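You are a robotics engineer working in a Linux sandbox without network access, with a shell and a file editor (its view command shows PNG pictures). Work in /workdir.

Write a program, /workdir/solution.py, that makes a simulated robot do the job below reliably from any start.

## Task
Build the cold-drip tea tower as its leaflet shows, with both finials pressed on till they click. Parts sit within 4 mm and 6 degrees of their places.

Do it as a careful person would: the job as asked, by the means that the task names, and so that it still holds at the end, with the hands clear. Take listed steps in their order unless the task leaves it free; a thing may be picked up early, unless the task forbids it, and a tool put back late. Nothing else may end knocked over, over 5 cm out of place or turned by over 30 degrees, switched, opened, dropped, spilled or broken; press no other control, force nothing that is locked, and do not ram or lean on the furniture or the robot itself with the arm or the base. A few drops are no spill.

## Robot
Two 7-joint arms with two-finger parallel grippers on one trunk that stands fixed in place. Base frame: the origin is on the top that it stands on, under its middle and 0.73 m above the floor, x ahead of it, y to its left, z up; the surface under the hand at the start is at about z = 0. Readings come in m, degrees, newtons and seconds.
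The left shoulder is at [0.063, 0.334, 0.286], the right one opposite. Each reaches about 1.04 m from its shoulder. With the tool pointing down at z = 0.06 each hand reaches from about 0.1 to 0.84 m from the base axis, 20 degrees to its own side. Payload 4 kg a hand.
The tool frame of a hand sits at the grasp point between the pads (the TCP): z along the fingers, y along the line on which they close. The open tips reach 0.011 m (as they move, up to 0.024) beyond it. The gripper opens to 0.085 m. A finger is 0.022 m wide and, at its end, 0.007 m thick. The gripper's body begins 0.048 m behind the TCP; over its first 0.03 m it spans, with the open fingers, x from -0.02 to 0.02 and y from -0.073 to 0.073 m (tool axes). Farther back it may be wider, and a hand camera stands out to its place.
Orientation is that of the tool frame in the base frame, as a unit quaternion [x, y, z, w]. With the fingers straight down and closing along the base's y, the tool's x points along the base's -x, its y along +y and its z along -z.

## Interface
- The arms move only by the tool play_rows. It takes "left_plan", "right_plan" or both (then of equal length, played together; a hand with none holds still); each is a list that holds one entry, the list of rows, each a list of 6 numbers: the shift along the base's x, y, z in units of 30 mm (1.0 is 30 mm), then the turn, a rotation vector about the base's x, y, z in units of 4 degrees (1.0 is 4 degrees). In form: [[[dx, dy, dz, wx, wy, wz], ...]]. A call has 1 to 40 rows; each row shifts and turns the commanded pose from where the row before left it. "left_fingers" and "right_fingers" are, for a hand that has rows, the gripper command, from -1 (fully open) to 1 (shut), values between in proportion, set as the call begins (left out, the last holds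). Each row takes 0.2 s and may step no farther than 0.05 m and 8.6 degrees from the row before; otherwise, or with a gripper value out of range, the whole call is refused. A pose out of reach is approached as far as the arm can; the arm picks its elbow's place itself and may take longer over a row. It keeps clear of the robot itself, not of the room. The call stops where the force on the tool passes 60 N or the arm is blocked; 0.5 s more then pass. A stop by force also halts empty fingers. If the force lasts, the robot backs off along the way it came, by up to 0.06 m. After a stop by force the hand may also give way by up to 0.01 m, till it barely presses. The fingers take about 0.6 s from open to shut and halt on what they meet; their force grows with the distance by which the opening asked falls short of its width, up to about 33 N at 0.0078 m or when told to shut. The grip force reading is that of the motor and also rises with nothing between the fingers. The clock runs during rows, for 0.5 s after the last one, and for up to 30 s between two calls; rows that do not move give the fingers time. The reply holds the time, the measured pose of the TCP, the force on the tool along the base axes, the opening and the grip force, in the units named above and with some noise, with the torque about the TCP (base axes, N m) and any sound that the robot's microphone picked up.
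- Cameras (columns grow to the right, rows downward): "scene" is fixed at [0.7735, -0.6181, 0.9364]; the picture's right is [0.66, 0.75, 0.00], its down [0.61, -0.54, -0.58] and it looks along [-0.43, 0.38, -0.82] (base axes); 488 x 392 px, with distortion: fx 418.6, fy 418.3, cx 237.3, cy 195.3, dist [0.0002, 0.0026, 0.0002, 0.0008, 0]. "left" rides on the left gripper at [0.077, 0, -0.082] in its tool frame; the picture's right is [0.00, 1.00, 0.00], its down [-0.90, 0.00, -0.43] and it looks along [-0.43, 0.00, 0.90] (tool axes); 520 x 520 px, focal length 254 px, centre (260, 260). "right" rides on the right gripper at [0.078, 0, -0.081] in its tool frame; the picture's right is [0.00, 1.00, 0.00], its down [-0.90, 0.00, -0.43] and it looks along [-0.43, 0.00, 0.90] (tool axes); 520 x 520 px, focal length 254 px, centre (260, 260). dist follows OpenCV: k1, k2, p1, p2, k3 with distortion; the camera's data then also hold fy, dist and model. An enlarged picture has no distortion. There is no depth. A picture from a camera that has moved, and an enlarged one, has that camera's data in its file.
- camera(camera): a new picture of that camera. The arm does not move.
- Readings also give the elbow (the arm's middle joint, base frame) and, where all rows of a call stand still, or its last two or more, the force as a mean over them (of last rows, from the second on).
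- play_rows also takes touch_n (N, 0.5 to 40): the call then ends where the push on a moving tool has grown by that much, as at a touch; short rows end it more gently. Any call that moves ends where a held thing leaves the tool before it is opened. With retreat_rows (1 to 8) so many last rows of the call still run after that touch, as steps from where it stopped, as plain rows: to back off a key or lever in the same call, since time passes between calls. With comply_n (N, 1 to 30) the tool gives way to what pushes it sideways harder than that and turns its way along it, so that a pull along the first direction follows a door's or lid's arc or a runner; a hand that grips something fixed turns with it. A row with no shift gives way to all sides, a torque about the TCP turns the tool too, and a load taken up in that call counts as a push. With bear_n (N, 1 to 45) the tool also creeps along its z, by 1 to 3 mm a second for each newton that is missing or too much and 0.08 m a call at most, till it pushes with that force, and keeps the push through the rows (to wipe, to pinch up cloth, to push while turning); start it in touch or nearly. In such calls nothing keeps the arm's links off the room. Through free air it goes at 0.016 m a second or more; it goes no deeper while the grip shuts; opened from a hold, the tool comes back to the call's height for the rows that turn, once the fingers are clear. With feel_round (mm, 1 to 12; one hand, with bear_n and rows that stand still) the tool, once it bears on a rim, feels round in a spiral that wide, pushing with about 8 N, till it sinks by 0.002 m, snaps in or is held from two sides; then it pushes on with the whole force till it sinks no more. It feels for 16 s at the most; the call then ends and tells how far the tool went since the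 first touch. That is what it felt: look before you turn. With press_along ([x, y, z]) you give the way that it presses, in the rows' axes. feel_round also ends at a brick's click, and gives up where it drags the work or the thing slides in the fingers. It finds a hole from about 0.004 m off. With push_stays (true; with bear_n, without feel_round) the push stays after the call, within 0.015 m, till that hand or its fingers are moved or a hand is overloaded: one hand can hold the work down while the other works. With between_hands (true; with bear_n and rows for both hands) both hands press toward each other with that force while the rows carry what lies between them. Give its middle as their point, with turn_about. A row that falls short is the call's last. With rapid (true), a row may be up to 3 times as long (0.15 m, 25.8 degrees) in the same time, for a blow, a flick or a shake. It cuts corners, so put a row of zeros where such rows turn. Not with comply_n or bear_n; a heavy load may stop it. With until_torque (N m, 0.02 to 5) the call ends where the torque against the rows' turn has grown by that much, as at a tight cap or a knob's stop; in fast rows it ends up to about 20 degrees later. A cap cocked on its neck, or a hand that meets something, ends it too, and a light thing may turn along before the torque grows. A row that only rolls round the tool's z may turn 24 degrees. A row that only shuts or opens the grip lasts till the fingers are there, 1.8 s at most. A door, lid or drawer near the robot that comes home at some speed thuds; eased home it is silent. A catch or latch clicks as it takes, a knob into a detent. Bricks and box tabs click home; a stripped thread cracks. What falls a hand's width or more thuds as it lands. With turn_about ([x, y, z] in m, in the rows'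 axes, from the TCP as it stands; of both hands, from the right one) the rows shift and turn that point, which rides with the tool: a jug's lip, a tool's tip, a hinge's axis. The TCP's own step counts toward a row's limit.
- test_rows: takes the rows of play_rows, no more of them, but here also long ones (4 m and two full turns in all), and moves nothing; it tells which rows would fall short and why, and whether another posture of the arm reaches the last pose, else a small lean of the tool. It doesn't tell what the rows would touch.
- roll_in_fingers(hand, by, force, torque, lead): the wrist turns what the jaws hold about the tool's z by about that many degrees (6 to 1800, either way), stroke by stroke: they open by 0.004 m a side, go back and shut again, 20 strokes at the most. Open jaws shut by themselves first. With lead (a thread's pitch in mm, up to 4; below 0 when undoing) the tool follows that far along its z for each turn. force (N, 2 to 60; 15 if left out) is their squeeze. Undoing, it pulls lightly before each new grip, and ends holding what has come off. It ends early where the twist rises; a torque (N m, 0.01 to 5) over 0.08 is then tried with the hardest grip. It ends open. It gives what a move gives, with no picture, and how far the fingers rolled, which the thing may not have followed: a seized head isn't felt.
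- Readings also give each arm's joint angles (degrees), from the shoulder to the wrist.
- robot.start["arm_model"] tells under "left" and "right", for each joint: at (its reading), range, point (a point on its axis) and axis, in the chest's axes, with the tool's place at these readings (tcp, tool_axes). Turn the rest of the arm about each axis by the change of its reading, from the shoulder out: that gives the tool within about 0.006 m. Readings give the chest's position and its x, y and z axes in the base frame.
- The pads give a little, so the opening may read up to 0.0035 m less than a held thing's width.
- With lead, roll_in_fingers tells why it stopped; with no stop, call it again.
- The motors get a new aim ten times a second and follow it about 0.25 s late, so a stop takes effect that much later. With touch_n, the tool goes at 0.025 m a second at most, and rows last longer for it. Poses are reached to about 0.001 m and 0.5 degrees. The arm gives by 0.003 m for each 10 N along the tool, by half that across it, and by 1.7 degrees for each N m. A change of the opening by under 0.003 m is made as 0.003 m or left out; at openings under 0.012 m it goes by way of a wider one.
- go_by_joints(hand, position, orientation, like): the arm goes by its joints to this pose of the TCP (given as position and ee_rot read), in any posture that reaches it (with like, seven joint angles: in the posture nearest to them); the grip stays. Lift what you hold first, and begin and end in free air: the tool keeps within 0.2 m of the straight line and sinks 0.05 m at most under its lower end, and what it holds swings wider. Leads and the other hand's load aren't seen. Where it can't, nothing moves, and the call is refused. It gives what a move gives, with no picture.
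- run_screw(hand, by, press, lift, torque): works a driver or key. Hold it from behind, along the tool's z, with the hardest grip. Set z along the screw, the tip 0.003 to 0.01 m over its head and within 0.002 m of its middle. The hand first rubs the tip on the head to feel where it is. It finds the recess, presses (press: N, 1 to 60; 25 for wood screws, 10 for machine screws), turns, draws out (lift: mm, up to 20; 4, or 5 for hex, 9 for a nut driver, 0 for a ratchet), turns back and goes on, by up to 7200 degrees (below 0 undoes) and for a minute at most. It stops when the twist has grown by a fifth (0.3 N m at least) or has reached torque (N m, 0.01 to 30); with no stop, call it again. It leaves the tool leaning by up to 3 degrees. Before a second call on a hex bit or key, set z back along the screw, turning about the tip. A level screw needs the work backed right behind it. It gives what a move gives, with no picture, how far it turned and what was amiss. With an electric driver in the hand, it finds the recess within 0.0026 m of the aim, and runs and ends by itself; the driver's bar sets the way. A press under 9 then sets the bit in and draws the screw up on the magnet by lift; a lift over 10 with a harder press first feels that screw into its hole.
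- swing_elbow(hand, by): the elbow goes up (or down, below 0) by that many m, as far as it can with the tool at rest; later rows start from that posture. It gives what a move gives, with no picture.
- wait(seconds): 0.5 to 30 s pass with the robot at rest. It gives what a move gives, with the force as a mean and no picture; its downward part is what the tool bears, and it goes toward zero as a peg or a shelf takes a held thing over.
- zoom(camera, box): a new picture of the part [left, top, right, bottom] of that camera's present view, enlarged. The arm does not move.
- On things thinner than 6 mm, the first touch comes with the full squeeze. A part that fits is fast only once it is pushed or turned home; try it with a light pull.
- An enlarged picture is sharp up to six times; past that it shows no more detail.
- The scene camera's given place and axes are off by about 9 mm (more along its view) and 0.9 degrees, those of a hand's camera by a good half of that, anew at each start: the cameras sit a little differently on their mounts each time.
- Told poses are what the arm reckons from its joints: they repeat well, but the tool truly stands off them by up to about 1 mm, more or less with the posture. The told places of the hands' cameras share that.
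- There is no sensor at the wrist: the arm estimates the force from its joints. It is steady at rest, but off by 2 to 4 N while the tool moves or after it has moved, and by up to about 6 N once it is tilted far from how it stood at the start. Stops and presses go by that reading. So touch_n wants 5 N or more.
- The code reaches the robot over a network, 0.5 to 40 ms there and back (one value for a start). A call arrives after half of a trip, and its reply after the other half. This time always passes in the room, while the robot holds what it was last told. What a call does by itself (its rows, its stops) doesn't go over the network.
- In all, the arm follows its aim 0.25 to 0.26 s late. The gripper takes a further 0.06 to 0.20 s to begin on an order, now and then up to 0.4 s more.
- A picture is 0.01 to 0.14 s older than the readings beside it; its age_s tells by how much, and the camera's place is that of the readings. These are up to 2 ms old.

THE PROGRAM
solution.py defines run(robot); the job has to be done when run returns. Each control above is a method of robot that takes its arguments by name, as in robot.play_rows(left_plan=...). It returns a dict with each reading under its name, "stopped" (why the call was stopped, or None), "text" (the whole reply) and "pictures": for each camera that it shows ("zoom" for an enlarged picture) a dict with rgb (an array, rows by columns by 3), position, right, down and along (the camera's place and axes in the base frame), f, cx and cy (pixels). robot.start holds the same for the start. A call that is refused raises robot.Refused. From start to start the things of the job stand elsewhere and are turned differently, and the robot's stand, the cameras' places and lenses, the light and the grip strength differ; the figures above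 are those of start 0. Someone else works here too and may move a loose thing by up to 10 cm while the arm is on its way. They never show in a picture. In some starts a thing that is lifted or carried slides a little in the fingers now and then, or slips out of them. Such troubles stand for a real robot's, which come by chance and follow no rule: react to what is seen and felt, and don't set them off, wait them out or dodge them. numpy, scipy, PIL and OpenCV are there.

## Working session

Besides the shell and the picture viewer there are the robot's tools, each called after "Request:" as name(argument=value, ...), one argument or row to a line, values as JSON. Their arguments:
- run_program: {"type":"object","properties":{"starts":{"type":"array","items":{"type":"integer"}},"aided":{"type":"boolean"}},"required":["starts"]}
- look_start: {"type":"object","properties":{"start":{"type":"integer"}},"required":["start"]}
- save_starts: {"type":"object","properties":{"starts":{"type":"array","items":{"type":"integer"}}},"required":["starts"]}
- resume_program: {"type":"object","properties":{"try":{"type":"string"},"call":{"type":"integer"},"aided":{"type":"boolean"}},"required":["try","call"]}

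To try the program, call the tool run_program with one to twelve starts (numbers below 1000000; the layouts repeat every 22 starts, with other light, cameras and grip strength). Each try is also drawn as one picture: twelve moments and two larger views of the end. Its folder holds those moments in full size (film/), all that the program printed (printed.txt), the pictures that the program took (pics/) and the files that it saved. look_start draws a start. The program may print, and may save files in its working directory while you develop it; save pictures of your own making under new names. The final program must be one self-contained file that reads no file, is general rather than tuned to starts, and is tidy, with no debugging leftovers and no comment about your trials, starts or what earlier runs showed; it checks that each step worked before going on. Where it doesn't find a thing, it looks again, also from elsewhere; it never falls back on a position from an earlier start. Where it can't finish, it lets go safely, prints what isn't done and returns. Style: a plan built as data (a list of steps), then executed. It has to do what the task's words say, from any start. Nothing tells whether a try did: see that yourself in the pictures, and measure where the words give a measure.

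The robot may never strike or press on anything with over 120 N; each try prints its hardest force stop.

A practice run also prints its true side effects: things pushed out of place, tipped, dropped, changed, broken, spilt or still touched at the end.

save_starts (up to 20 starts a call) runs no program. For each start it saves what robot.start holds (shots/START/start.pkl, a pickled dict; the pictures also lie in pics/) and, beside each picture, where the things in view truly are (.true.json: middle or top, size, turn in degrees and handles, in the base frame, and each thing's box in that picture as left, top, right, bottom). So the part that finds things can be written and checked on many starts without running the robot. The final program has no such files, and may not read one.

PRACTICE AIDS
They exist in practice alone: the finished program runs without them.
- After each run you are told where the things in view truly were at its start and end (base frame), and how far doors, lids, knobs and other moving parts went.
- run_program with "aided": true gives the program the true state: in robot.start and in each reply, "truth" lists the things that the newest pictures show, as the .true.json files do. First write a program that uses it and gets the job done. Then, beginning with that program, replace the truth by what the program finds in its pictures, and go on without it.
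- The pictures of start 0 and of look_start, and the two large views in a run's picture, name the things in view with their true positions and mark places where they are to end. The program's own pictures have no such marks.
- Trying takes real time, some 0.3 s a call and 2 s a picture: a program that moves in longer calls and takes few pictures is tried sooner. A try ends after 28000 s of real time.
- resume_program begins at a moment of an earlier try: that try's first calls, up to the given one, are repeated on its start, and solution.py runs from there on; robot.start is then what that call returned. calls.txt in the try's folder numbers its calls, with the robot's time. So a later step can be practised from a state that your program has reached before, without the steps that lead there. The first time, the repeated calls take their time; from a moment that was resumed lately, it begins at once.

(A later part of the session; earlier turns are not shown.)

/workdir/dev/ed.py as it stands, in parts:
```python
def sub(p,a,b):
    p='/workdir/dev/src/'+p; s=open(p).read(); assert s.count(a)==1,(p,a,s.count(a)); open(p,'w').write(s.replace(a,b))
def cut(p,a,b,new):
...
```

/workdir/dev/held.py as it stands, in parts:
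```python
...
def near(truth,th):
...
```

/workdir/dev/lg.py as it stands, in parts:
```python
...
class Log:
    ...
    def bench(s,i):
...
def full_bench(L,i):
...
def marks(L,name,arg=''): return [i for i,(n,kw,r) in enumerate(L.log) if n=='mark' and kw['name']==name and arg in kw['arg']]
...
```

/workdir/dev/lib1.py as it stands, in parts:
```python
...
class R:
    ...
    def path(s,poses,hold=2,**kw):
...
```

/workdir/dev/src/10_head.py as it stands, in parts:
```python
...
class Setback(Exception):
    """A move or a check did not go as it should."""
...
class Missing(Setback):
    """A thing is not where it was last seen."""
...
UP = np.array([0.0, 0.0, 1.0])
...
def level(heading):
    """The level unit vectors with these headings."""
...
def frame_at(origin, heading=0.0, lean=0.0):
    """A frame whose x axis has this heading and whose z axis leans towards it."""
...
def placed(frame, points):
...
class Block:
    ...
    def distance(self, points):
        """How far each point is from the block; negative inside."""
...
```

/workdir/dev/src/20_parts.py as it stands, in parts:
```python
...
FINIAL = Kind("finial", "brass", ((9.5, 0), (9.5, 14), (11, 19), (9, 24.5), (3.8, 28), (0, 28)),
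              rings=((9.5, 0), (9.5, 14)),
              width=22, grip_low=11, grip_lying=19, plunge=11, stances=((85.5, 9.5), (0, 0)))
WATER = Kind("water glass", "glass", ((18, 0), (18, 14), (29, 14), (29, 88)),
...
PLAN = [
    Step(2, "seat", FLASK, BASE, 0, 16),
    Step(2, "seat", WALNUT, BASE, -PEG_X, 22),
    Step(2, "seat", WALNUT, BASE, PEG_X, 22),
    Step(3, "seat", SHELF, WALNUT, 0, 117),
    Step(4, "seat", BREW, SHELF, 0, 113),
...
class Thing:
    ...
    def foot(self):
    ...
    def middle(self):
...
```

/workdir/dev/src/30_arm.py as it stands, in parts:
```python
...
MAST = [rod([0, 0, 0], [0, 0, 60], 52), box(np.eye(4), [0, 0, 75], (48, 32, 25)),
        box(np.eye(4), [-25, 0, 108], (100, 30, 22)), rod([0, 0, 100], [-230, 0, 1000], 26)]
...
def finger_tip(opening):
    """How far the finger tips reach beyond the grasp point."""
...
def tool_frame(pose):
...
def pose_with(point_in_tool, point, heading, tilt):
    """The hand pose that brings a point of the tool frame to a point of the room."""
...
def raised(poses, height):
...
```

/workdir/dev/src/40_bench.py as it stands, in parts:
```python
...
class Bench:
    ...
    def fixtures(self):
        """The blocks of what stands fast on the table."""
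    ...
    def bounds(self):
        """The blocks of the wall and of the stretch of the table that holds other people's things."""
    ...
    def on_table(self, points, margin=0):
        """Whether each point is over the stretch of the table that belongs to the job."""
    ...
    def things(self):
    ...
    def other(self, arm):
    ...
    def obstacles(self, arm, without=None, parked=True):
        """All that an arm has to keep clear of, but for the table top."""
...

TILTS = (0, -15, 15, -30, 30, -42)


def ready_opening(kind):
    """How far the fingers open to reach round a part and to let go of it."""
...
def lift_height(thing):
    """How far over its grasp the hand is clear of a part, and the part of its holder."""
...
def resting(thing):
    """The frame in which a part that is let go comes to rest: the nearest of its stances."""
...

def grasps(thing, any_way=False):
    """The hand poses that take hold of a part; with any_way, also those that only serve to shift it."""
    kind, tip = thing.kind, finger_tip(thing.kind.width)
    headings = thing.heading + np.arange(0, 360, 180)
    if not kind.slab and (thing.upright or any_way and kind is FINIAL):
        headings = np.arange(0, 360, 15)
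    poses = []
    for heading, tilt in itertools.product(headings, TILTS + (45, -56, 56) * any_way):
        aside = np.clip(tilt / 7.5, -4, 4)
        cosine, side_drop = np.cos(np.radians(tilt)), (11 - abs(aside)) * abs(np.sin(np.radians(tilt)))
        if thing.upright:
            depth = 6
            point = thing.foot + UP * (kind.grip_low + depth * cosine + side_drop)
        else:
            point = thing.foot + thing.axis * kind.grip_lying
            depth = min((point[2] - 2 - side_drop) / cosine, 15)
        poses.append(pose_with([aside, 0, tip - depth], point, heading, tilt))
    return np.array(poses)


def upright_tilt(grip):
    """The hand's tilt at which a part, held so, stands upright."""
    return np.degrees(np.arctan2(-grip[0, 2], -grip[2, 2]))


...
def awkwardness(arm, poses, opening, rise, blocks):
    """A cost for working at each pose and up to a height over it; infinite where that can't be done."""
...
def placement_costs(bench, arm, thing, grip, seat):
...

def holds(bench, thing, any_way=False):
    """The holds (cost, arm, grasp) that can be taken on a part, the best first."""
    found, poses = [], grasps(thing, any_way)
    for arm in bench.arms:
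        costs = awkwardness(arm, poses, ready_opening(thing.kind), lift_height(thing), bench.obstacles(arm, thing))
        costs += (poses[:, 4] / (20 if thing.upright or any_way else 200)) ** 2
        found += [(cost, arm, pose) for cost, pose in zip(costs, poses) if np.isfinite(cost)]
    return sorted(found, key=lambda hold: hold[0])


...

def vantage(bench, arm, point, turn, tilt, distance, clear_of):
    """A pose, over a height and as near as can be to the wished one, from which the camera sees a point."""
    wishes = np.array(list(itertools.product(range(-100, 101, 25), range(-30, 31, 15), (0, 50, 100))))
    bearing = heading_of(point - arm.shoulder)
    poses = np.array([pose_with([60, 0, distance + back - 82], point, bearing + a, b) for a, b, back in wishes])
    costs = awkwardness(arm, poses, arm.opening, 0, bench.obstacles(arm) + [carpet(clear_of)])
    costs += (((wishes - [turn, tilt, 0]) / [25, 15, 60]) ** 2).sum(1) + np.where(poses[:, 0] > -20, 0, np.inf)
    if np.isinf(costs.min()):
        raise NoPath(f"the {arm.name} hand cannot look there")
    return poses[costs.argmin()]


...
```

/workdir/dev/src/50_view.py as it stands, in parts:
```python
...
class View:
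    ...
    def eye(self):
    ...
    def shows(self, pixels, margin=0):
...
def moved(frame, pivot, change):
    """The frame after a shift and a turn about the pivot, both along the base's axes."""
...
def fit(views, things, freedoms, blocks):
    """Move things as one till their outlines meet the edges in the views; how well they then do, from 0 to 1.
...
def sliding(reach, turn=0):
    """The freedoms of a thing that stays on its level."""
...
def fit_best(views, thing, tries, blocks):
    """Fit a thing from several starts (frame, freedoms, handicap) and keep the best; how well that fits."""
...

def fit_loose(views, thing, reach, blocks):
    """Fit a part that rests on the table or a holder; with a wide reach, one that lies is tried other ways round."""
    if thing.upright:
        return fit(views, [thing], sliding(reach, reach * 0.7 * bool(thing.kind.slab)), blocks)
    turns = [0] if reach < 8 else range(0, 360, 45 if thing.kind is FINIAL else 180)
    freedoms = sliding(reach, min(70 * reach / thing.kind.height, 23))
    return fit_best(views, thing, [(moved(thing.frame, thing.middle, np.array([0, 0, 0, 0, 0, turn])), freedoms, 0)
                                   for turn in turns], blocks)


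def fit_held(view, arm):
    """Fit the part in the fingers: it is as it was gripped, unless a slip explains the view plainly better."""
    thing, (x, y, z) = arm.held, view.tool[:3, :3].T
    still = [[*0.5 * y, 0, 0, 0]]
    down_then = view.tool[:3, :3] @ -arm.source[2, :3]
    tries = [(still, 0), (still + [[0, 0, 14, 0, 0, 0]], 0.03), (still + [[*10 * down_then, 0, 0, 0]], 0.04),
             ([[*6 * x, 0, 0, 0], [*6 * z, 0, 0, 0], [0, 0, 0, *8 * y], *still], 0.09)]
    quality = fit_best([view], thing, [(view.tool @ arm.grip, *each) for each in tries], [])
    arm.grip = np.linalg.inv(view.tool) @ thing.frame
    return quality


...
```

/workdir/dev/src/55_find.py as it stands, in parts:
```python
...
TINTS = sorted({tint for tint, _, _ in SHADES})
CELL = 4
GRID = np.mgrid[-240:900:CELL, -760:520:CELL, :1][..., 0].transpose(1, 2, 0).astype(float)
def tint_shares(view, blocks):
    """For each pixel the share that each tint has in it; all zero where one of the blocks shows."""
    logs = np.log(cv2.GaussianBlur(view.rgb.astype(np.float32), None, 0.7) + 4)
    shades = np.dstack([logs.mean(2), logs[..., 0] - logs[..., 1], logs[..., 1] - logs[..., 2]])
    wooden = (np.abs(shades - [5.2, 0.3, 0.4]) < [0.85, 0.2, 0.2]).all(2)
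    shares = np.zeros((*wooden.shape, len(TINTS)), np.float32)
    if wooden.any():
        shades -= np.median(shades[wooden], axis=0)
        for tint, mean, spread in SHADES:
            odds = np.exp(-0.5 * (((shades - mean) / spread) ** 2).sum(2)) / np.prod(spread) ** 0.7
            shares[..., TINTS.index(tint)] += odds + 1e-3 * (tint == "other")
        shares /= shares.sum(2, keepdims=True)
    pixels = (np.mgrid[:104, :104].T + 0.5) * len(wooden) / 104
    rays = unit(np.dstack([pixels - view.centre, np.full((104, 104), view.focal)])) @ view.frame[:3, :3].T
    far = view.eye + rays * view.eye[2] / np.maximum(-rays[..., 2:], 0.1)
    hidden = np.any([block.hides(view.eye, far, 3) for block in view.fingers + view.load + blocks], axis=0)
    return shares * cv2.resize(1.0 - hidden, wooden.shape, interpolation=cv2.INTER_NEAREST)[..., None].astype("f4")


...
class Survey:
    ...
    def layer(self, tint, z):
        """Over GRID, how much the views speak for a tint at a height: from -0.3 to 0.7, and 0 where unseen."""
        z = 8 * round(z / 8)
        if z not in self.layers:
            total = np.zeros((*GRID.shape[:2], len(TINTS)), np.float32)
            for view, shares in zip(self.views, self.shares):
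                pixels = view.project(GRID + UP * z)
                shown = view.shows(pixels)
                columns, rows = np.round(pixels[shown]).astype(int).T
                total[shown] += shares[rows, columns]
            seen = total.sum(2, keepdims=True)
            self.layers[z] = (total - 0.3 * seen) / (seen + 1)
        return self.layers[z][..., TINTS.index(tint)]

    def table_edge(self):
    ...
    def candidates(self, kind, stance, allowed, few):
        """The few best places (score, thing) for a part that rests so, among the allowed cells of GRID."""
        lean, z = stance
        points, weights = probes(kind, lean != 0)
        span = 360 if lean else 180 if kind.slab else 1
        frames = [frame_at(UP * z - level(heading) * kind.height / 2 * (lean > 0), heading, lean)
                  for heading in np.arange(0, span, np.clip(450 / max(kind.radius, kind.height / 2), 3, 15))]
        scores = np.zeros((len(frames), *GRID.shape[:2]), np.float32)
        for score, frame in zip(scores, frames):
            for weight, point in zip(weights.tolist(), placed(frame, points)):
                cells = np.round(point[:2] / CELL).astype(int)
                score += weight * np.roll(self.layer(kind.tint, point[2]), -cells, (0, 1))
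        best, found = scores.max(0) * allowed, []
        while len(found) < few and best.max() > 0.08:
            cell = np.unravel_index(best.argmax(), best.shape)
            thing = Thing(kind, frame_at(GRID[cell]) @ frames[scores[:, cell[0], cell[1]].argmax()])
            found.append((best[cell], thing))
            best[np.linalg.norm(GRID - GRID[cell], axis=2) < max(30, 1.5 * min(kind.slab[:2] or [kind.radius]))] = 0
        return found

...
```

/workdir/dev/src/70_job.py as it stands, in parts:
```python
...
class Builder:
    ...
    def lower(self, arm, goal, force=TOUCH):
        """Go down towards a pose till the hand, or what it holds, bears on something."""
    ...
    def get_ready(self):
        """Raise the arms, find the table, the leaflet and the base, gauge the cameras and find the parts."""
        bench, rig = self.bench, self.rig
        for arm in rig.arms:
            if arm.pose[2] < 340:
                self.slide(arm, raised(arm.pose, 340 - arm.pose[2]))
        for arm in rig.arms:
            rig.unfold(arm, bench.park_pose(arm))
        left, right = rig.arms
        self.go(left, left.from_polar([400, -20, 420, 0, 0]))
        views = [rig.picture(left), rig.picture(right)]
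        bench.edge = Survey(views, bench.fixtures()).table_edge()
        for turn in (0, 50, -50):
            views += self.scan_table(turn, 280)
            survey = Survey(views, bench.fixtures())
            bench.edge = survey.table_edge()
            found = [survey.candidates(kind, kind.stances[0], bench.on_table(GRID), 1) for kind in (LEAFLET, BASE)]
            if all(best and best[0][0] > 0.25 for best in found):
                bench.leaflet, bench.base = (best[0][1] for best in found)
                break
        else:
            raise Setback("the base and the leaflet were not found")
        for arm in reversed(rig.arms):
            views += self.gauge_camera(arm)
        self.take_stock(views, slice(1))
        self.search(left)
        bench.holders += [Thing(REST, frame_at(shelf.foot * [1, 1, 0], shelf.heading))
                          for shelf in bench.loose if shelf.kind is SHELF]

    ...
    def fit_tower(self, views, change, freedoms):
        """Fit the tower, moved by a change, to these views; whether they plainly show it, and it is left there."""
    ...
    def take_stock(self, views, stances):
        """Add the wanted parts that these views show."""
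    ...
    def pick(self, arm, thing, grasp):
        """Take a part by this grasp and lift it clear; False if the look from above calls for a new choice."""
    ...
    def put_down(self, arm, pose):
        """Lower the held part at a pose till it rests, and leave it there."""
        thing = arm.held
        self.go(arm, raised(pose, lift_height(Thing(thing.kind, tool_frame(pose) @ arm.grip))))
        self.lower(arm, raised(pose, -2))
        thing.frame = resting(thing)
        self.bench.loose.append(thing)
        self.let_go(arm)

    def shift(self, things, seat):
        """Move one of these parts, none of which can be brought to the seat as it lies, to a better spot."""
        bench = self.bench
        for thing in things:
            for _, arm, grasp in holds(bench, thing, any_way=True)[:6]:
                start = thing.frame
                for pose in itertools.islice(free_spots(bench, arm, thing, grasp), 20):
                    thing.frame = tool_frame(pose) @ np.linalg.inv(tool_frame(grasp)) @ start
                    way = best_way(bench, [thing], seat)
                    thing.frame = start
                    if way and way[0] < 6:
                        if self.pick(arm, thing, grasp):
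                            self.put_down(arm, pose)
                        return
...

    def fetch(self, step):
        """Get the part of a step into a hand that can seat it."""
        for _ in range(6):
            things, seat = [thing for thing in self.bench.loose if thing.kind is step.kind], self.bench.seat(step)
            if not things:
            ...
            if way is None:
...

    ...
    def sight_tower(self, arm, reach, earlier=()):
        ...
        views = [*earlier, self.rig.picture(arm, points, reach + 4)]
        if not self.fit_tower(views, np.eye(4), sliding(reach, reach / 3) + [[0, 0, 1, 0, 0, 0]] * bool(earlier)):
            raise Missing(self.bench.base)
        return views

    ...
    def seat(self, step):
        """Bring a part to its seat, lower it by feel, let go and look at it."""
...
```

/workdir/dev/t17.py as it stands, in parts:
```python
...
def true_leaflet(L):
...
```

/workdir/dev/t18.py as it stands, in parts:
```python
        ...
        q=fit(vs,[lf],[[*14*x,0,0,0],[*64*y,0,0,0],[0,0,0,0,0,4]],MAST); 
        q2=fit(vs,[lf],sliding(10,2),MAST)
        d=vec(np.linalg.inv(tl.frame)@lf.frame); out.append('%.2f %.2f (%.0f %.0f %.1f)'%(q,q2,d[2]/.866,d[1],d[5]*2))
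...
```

```bash
cd /workdir/dev; sed -i 's/q=fit(vs,\[lf\],\[\[.*,MAST); /q=fit(vs,[lf],sliding(60,3),MAST)/; s/sliding(10,2)/sliding(10,3)/' t18.py; python t18.py
cat > /tmp/e.py <<'EOF'
import sys; sys.path.insert(0,'/workdir/dev')
from ed import *
# memory
sub('55_find.py','''"""For each pixel the share that each tint has in it; all zero where one of the blocks shows."""''','''"""For each pixel the share, in percent, that each tint has in it; all zero where one of the blocks shows."""''')
sub('55_find.py','''    return shares * cv2.resize(1.0 - hidden, wooden.shape, interpolation=cv2.INTER_NEAREST)[..., None].astype("f4")
''','''    shares[cv2.resize(hidden.astype(np.uint8), wooden.shape, interpolation=cv2.INTER_NEAREST) > 0] = 0
    return np.round(100 * shares).astype(np.uint8)
''')
sub('55_find.py','''            self.layers[z] = (total - 0.3 * seen) / (seen + 1)
        return self.layers[z][..., TINTS.index(tint)]
''','''            self.layers[z] = np.round(100 * (total - 0.3 * seen) / (seen + 100)).astype(np.int8)
        return self.layers[z][..., TINTS.index(tint)] * np.float32(0.01)
''')
cut('55_find.py','''        scores = np.zeros((len(frames)''','''            found.append((best[cell]''','''        best, which, found = np.zeros(GRID.shape[:2]), np.zeros(GRID.shape[:2], int), []
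        for index, frame in enumerate(frames):
            score = sum(weight * np.roll(self.layer(kind.tint, point[2]), -np.rint(point[:2] / CELL).astype(int), (0, 1))
                        for weight, point in zip(weights.tolist(), placed(frame, points)))
            better = allowed & (score > best)
            best[better], which[better] = score[better], index
        while len(found) < few and best.max() > 0.08:
            cell = np.unravel_index(best.argmax(), best.shape)
            thing = Thing(kind, frame_at(GRID[cell]) @ frames[which[cell]])
''')
sub('70_job.py','''        self.take_stock(views, slice(1))
''','''        for reach in (60, 10):
            fit(views, [bench.leaflet], sliding(reach, 3), MAST)
        self.take_stock(views, slice(1))
''')
# the tower's height starts afresh
sub('70_job.py','''        if not self.fit_tower(views, np.eye(4), sliding(reach, reach / 3) + [[0, 0, 1, 0, 0, 0]] * bool(earlier)):
            raise Missing(self.bench.base)''','''        freedoms, change = sliding(reach, reach / 3), frame_at(-UP * self.bench.base.foot[2])
        if earlier:
            freedoms, change = freedoms + [[0, 0, 1, 0, 0, 0]], np.eye(4)
        if not self.fit_tower(views, change, freedoms):
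            raise Missing(self.bench.base)''')
# standing parts up
sub('20_parts.py','width=22, grip_low=11,','width=22, grip_low=4,')
cut('40_bench.py','def grasps(','def upright_tilt(','''def grasps(thing):
    """The hand poses that take hold of a part."""
    kind, tip = thing.kind, finger_tip(thing.kind.width)
    turns = (0, 180) if kind.slab else range(0, 360, 15) if thing.upright else (0, 180)
    if kind is FINIAL and not thing.upright:    # its ball can also be gripped askew
        turns = (0, 180, -20, 20, 160, 200)
    poses = []
    for turn, tilt in itertools.product(turns, TILTS if thing.upright else TILTS + STEEP_TILTS):
        aside = np.clip(tilt / 7.5, -4, 4)
        cosine, side_drop = np.cos(np.radians(tilt)), (11 - abs(aside)) * abs(np.sin(np.radians(tilt)))
        if thing.upright:
            depth = 6
            point = thing.foot + UP * (kind.grip_low + depth * cosine + side_drop)
        else:
            point = thing.foot + thing.axis * kind.grip_lying
            depth = min((point[2] - 2 - side_drop) / cosine, 15)
        poses.append(pose_with([aside, 0, tip - depth], point, thing.heading + turn, tilt))
    return np.array(poses)


def grip_of(grasp, thing):
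    return np.linalg.inv(tool_frame(grasp)) @ thing.frame


''')
sub('40_bench.py','TILTS = (0, -15, 15, -30, 30, -42)\n','TILTS = (0, -15, 15, -30, 30, -42)\nSTEEP_TILTS = (22, 38, -50, -58, -66)\n')
cut('40_bench.py','def holds(','def vantage(','''def holds(bench, thing):
    """The holds (cost, arm, grasp) that can be taken on a part, the best first."""
    found, poses = [], grasps(thing)
    for arm in bench.arms:
        costs = awkwardness(arm, poses, ready_opening(thing.kind), lift_height(thing), bench.obstacles(arm, thing))
        costs += (poses[:, 4] / (20 if thing.upright else 50)) ** 2
        found += [(cost, arm, pose) for cost, pose in zip(costs, poses) if np.isfinite(cost)]
    return sorted(found, key=lambda hold: hold[0])


def righting_holds(bench, thing):
    """The holds on a lying part by which it can be stood up on the table."""
    return [(cost, arm, grasp) for cost, arm, grasp in holds(bench, thing)
            if abs(upright_tilt(grip_of(grasp, thing))) < 68 and abs(grip_of(grasp, thing)[1, 2]) < 0.05]


def best_way(bench, things, seat):
    """The best way (cost, thing, arm, grasp) to take one of these parts and put it on a seat, or None."""
    found, onward = [], {}
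    for thing in things:
        for cost, arm, grasp in holds(bench, thing) if thing.upright or thing.kind is not FINIAL else []:
            key = thing, arm, round(upright_tilt(grip_of(grasp, thing)))
            if key not in onward:
                onward[key] = placement_costs(bench, arm, thing, grip_of(grasp, thing), seat)[1].min()
            if np.isfinite(onward[key]):
                found.append((cost + onward[key], thing, arm, grasp))
    return min(found, key=lambda way: way[0], default=None)


def free_spots(bench, thing, few=24):
    """The few best spots (cost, point) to put a part down on: roomy ones, and near."""
    spots = np.vstack([thing.middle * [1, 1, 0], GRID[::12, ::12][bench.on_table(GRID[::12, ::12], 70)]])
    blocks = bench.fixtures() + bench.bounds() + [block for other in bench.things() if other is not thing
                                                  for block in other.blocks()]
    room = np.min([block.distance(spots + UP * 20) for block in blocks], axis=0) - thing.kind.radius
    costs = np.maximum(100 - room, 0) / 40 + np.linalg.norm(spots - thing.middle, axis=1) / 150
    return [(costs[i], spots[i]) for i in np.argsort(costs) if room[i] > 25][:few]


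def shifts(bench, thing, righted):
    """Ways (cost, arm, grasp, hand pose) to put a part on a free spot, stood up or as it is; the best first."""
    found, spots = [], free_spots(bench, thing)
    for cost, arm, grasp in (righting_holds if righted else holds)(bench, thing)[:6]:
        grip, blocks = grip_of(grasp, thing), bench.obstacles(arm, thing)
        tilt, height = (upright_tilt(grip), thing.kind.height / 2) if righted else (grasp[4], thing.middle[2])
        for extra, spot in spots:
            poses = np.array([pose_with(placed(grip, UP * thing.kind.height / 2), spot + UP * height, heading, tilt)
                              for heading in range(0, 360, 30)])
            costs = cost + extra + awkwardness(arm, poses, ready_opening(thing.kind), 60, blocks) + (tilt / 50) ** 2
            found += [(costs[i], arm, grasp, poses[i]) for i in np.argsort(costs)[:4] if np.isfinite(costs[i])]
    return sorted(found, key=lambda way: way[0])


def best_shift(bench, thing, seat):
    """The best way (cost, thing, arm, grasp, hand pose) to put a part down so that it is easier to seat, or None."""
    found, start = [], thing.frame
    for righted in (True, False) if thing.kind is FINIAL and not thing.upright else (False,):
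        for cost, arm, grasp, pose in shifts(bench, thing, righted)[:12]:
            thing.frame = tool_frame(pose) @ np.linalg.inv(tool_frame(grasp)) @ start
            if thing.kind is FINIAL and not thing.upright:
                onward = [hold[0] + 10 for hold in righting_holds(bench, thing)]
            else:
                onward = [way[0] for way in [best_way(bench, [thing], seat)] if way]
            thing.frame = start
            found += [(cost + rest, thing, arm, grasp, pose) for rest in onward[:1]]
    return min(found, key=lambda way: way[0], default=None)


''')
cut('70_job.py','''    def shift(self, things, seat):''','''    def fetch(''','''    def shift(self, things, seat):
        """Stand up or move one of these parts, none of which can be brought to the seat as it is."""
        ways = list(filter(None, (best_shift(self.bench, thing, seat) for thing in things)))
        if not ways:
            raise Setback(f"the {things[0].kind.name} cannot be reached")
        _, thing, arm, grasp, pose = min(ways, key=lambda way: way[0])
        if self.pick(arm, thing, grasp):
            self.put_down(arm, pose)

''')
sub('70_job.py','''        self.lower(arm, raised(pose, -2))''','''        self.lower(arm, raised(pose, -4))''')
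sub('70_job.py','''        for _ in range(6):
            things, seat''','''        for _ in range(8):
            things, seat''')
cut('50_view.py','def fit_loose(','def fit_held(','''def fit_loose(views, thing, reach, blocks):
    """Fit a part that rests on the table or a holder; with a wide reach, it is also tried other ways round."""
    kind, frames = thing.kind, [thing.frame]
    if reach >= 8 and kind is FINIAL:
        ball, (lean, z) = placed(thing.frame, UP * kind.grip_lying) * [1, 1, 0], kind.stances[0]
        frames = [frame_at(ball + UP * z - level(heading) * kind.grip_lying, heading, lean)
                  for heading in thing.heading + np.arange(0, 360, 45)] + [frame_at(ball)]
    elif reach >= 8 and not thing.upright:
        frames.append(moved(thing.frame, thing.middle, np.array([0, 0, 0, 0, 0, 180])))
    upright, lying = sliding(reach, reach * 0.7 * bool(kind.slab)), sliding(reach, min(70 * reach / kind.height, 23))
    return fit_best(views, thing, [(frame, upright if frame[2, 2] > 0.9 else lying, 0) for frame in frames], blocks)


''')
EOF
python /tmp/e.py; cat > t13.py <<'EOF'
from t17 import *
for run in sorted(glob.glob('/workdir/runs/0[12][890]_*/log.pkl')):
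    run=run.split('/')[-2]; L=Log(run); m=marks(L,'seat','finial')
    if not m or 'nbuilt' not in L.log[m[0]][1]: continue
    b=full_bench(L,m[0]); tl,t=true_leaflet(L); b.leaflet.frame=tl.frame@frame_at([-10,0,17.3]); seat=b.seat(PLAN[9]); print(run)
    for th in [t for t in b.loose if t.kind is FINIAL]:
        out=''; t0=time.time()
        for k in range(3):
            if w:=best_way(b,[th],seat): out+=' seat %.1f %s %s'%(w[0],w[2].name,w[3][3:]); break
            w=best_shift(b,th,seat)
            if not w: out+=' NONE'; break
            out+=' shift %.1f %s %s -> %s'%(w[0],w[2].name,w[3].round(),w[4].round()); th.frame=tool_frame(w[4])@grip_of(w[3],th); th.frame=resting(th)
        print('  ',out,'%.1fs'%(time.time()-t0))
EOF
python t13.py
```

```text
019_start22 0.63 0.63 (-1 -1 -0.6) 0.63 0.63 (-1 -1 -0.6) 0.63 0.63 (-1 -1 -0.6) 0.63 0.63 (-1 -1 -0.6) 0.7s
019_start24 0.52 0.51 (-0 -2 -0.5) 0.47 0.51 (-0 -2 -0.4) 0.43 0.51 (-0 -2 -0.4) 0.52 0.51 (-0 -2 -0.5) 0.8s
020_start23 0.37 0.48 (-0 -0 -0.7) 0.42 0.48 (-0 -0 -0.7) 0.31 0.48 (-0 -0 -0.7) 0.47 0.48 (-1 -0 -0.8) 0.8s
020_start30 0.49 0.49 (1 0 -0.3) 0.49 0.49 (1 0 -0.3) 0.43 0.49 (1 0 -0.3) 0.47 0.49 (1 0 -0.3) 1.1s
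020_start31 0.57 0.57 (-3 -1 -0.0) 0.57 0.57 (-3 -1 -0.0) 0.57 0.57 (-3 -1 -0.0) 0.57 0.57 (-3 -1 -0.0) 0.8s
020_start32 0.52 0.52 (-4 -1 -0.4) 0.45 0.52 (-4 -1 -0.4) 0.45 0.52 (-4 -1 -0.4) 0.51 0.52 (-4 -1 -0.4) 0.8s
020_start33 0.46 0.46 (-4 -0 -0.1) 0.43 0.46 (-4 -0 -0.1) 0.43 0.46 (-4 -0 -0.1) 0.46 0.46 (-4 -0 -0.2) 0.8s
020_start34 0.58 0.53 (-2 -1 -1.2) 0.58 0.53 (-2 -1 -1.2) 0.58 0.53 (-2 -1 -1.2) 0.58 0.53 (-2 -1 -1.2) 0.8s
020_start35 0.53 0.53 (-2 1 -0.6) 0.51 0.53 (-2 1 -0.6) 0.53 0.53 (-2 1 -0.6) 0.52 0.53 (-2 1 -0.6) 0.9s
019_start22
    shift 17.2 right [ 445. -159.   28.   29.   15.] -> [386. -42.  28.  90.  15.] shift 12.0 left [388. -50.  28. -70.  30.] -> [399. -32.  26. 210. -56.] seat 4.8 left [-45.   0.] 6.0s
    shift 12.7 left [ 497. -124.   29. -155.   22.] -> [ 513. -105.   24.  240.  -63.] seat 4.8 left [-45.   0.] 4.0s
019_start24
    shift 17.0 right [102.  90.  29. 144.  22.] -> [ 97. 154.  29. 180.  22.] shift 11.4 right [112. 158.  26. 200. -50.] -> [108. 159.  32.  30.  35.] seat 4.8 right [45.  0.] 4.7s
    shift 13.8 left [420. 324.  28.  47.  38.] -> [720.  24.  28. 270. -47.] seat 5.0 right [ 30. -15.] 3.3s
020_start23
    shift 18.1 right [ 175.  129.   26. -233.    0.] -> [340. 298.  26.  30.   0.] shift 14.3 left [347. 303.  28.  30.  38.] -> [254. -80.  28. 210. -48.] seat 4.7 left [-60.   0.] 4.5s
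    shift 12.1 left [368. -30.  27.  36. -42.] -> [328. -53.  30. 240.  44.] seat 4.7 left [300.   0.] 5.3s
020_start30
    shift 12.8 right [ 266.  220.   28. -124.   38.] -> [350. 288.  28. 150. -48.] seat 4.6 right [60.  0.] 4.4s
    shift 17.8 right [270. 171.  28. 138.  15.] -> [238. 247.  28.  30.  15.] shift 11.6 right [228. 241.  27.  30. -42.] -> [227. 240.  30. 210.  43.] seat 4.6 right [75.  0.] 6.5s
020_start31
    shift 11.9 right [232. 111.  28.   5.  38.] -> [256. 152.  28. 180. -47.] seat 5.1 right [75. 15.] 3.9s
    shift 16.8 right [ 501. -128.   28.    7.   15.] -> [480. -42.  28.  90.  15.] shift 11.3 right [480. -53.  28. -90.  38.] -> [472. -26.  28. 300. -47.] seat 4.7 left [-45.   0.] 7.0s
020_start32
    shift 11.7 right [328. 122.  28.  47.  30.] -> [336. 106.  26. 150. -55.] seat 4.7 right [60.  0.] 4.6s
    NONE 1.7s
020_start33
    shift 12.7 right [ 235.  -59.   28. -269.   38.] -> [302.  48.  28. 150. -48.] seat 4.9 right [60.  0.] 4.1s
    shift 12.8 left [ 406.  -39.   28. -186.   38.] -> [433. -33.  28. 210. -48.] seat 4.8 right [45.  0.] 5.3s
020_start34
    shift 18.5 left [ 117. -152.   26.  -69.    0.] -> [ 140. -182.   26.  330.    0.] shift 15.2 left [ 136. -180.   29. -210.   22.] -> [-113. -136.   24.    0.  -63.] seat 5.3 right [135.  15.] 4.7s
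    shift 14.6 right [ 219.   20.   29. -155.   22.] -> [257. 104.  24. 180. -63.] seat 4.7 right [60.  0.] 3.8s
020_start35
    shift 19.6 left [162. 331.  28.  40.  38.] -> [252. 291.  28. 330.  38.] shift 11.1 right [253. 294.  28. -10.  38.] -> [254. 288.  28. 150. -47.] seat 4.6 right [75.  0.] 4.4s
    shift 13.2 right [ 374.  325.   28. -181.   30.] -> [369. 316.  26.  30. -56.] seat 5.0 right [ 60. -15.] 4.3s
```

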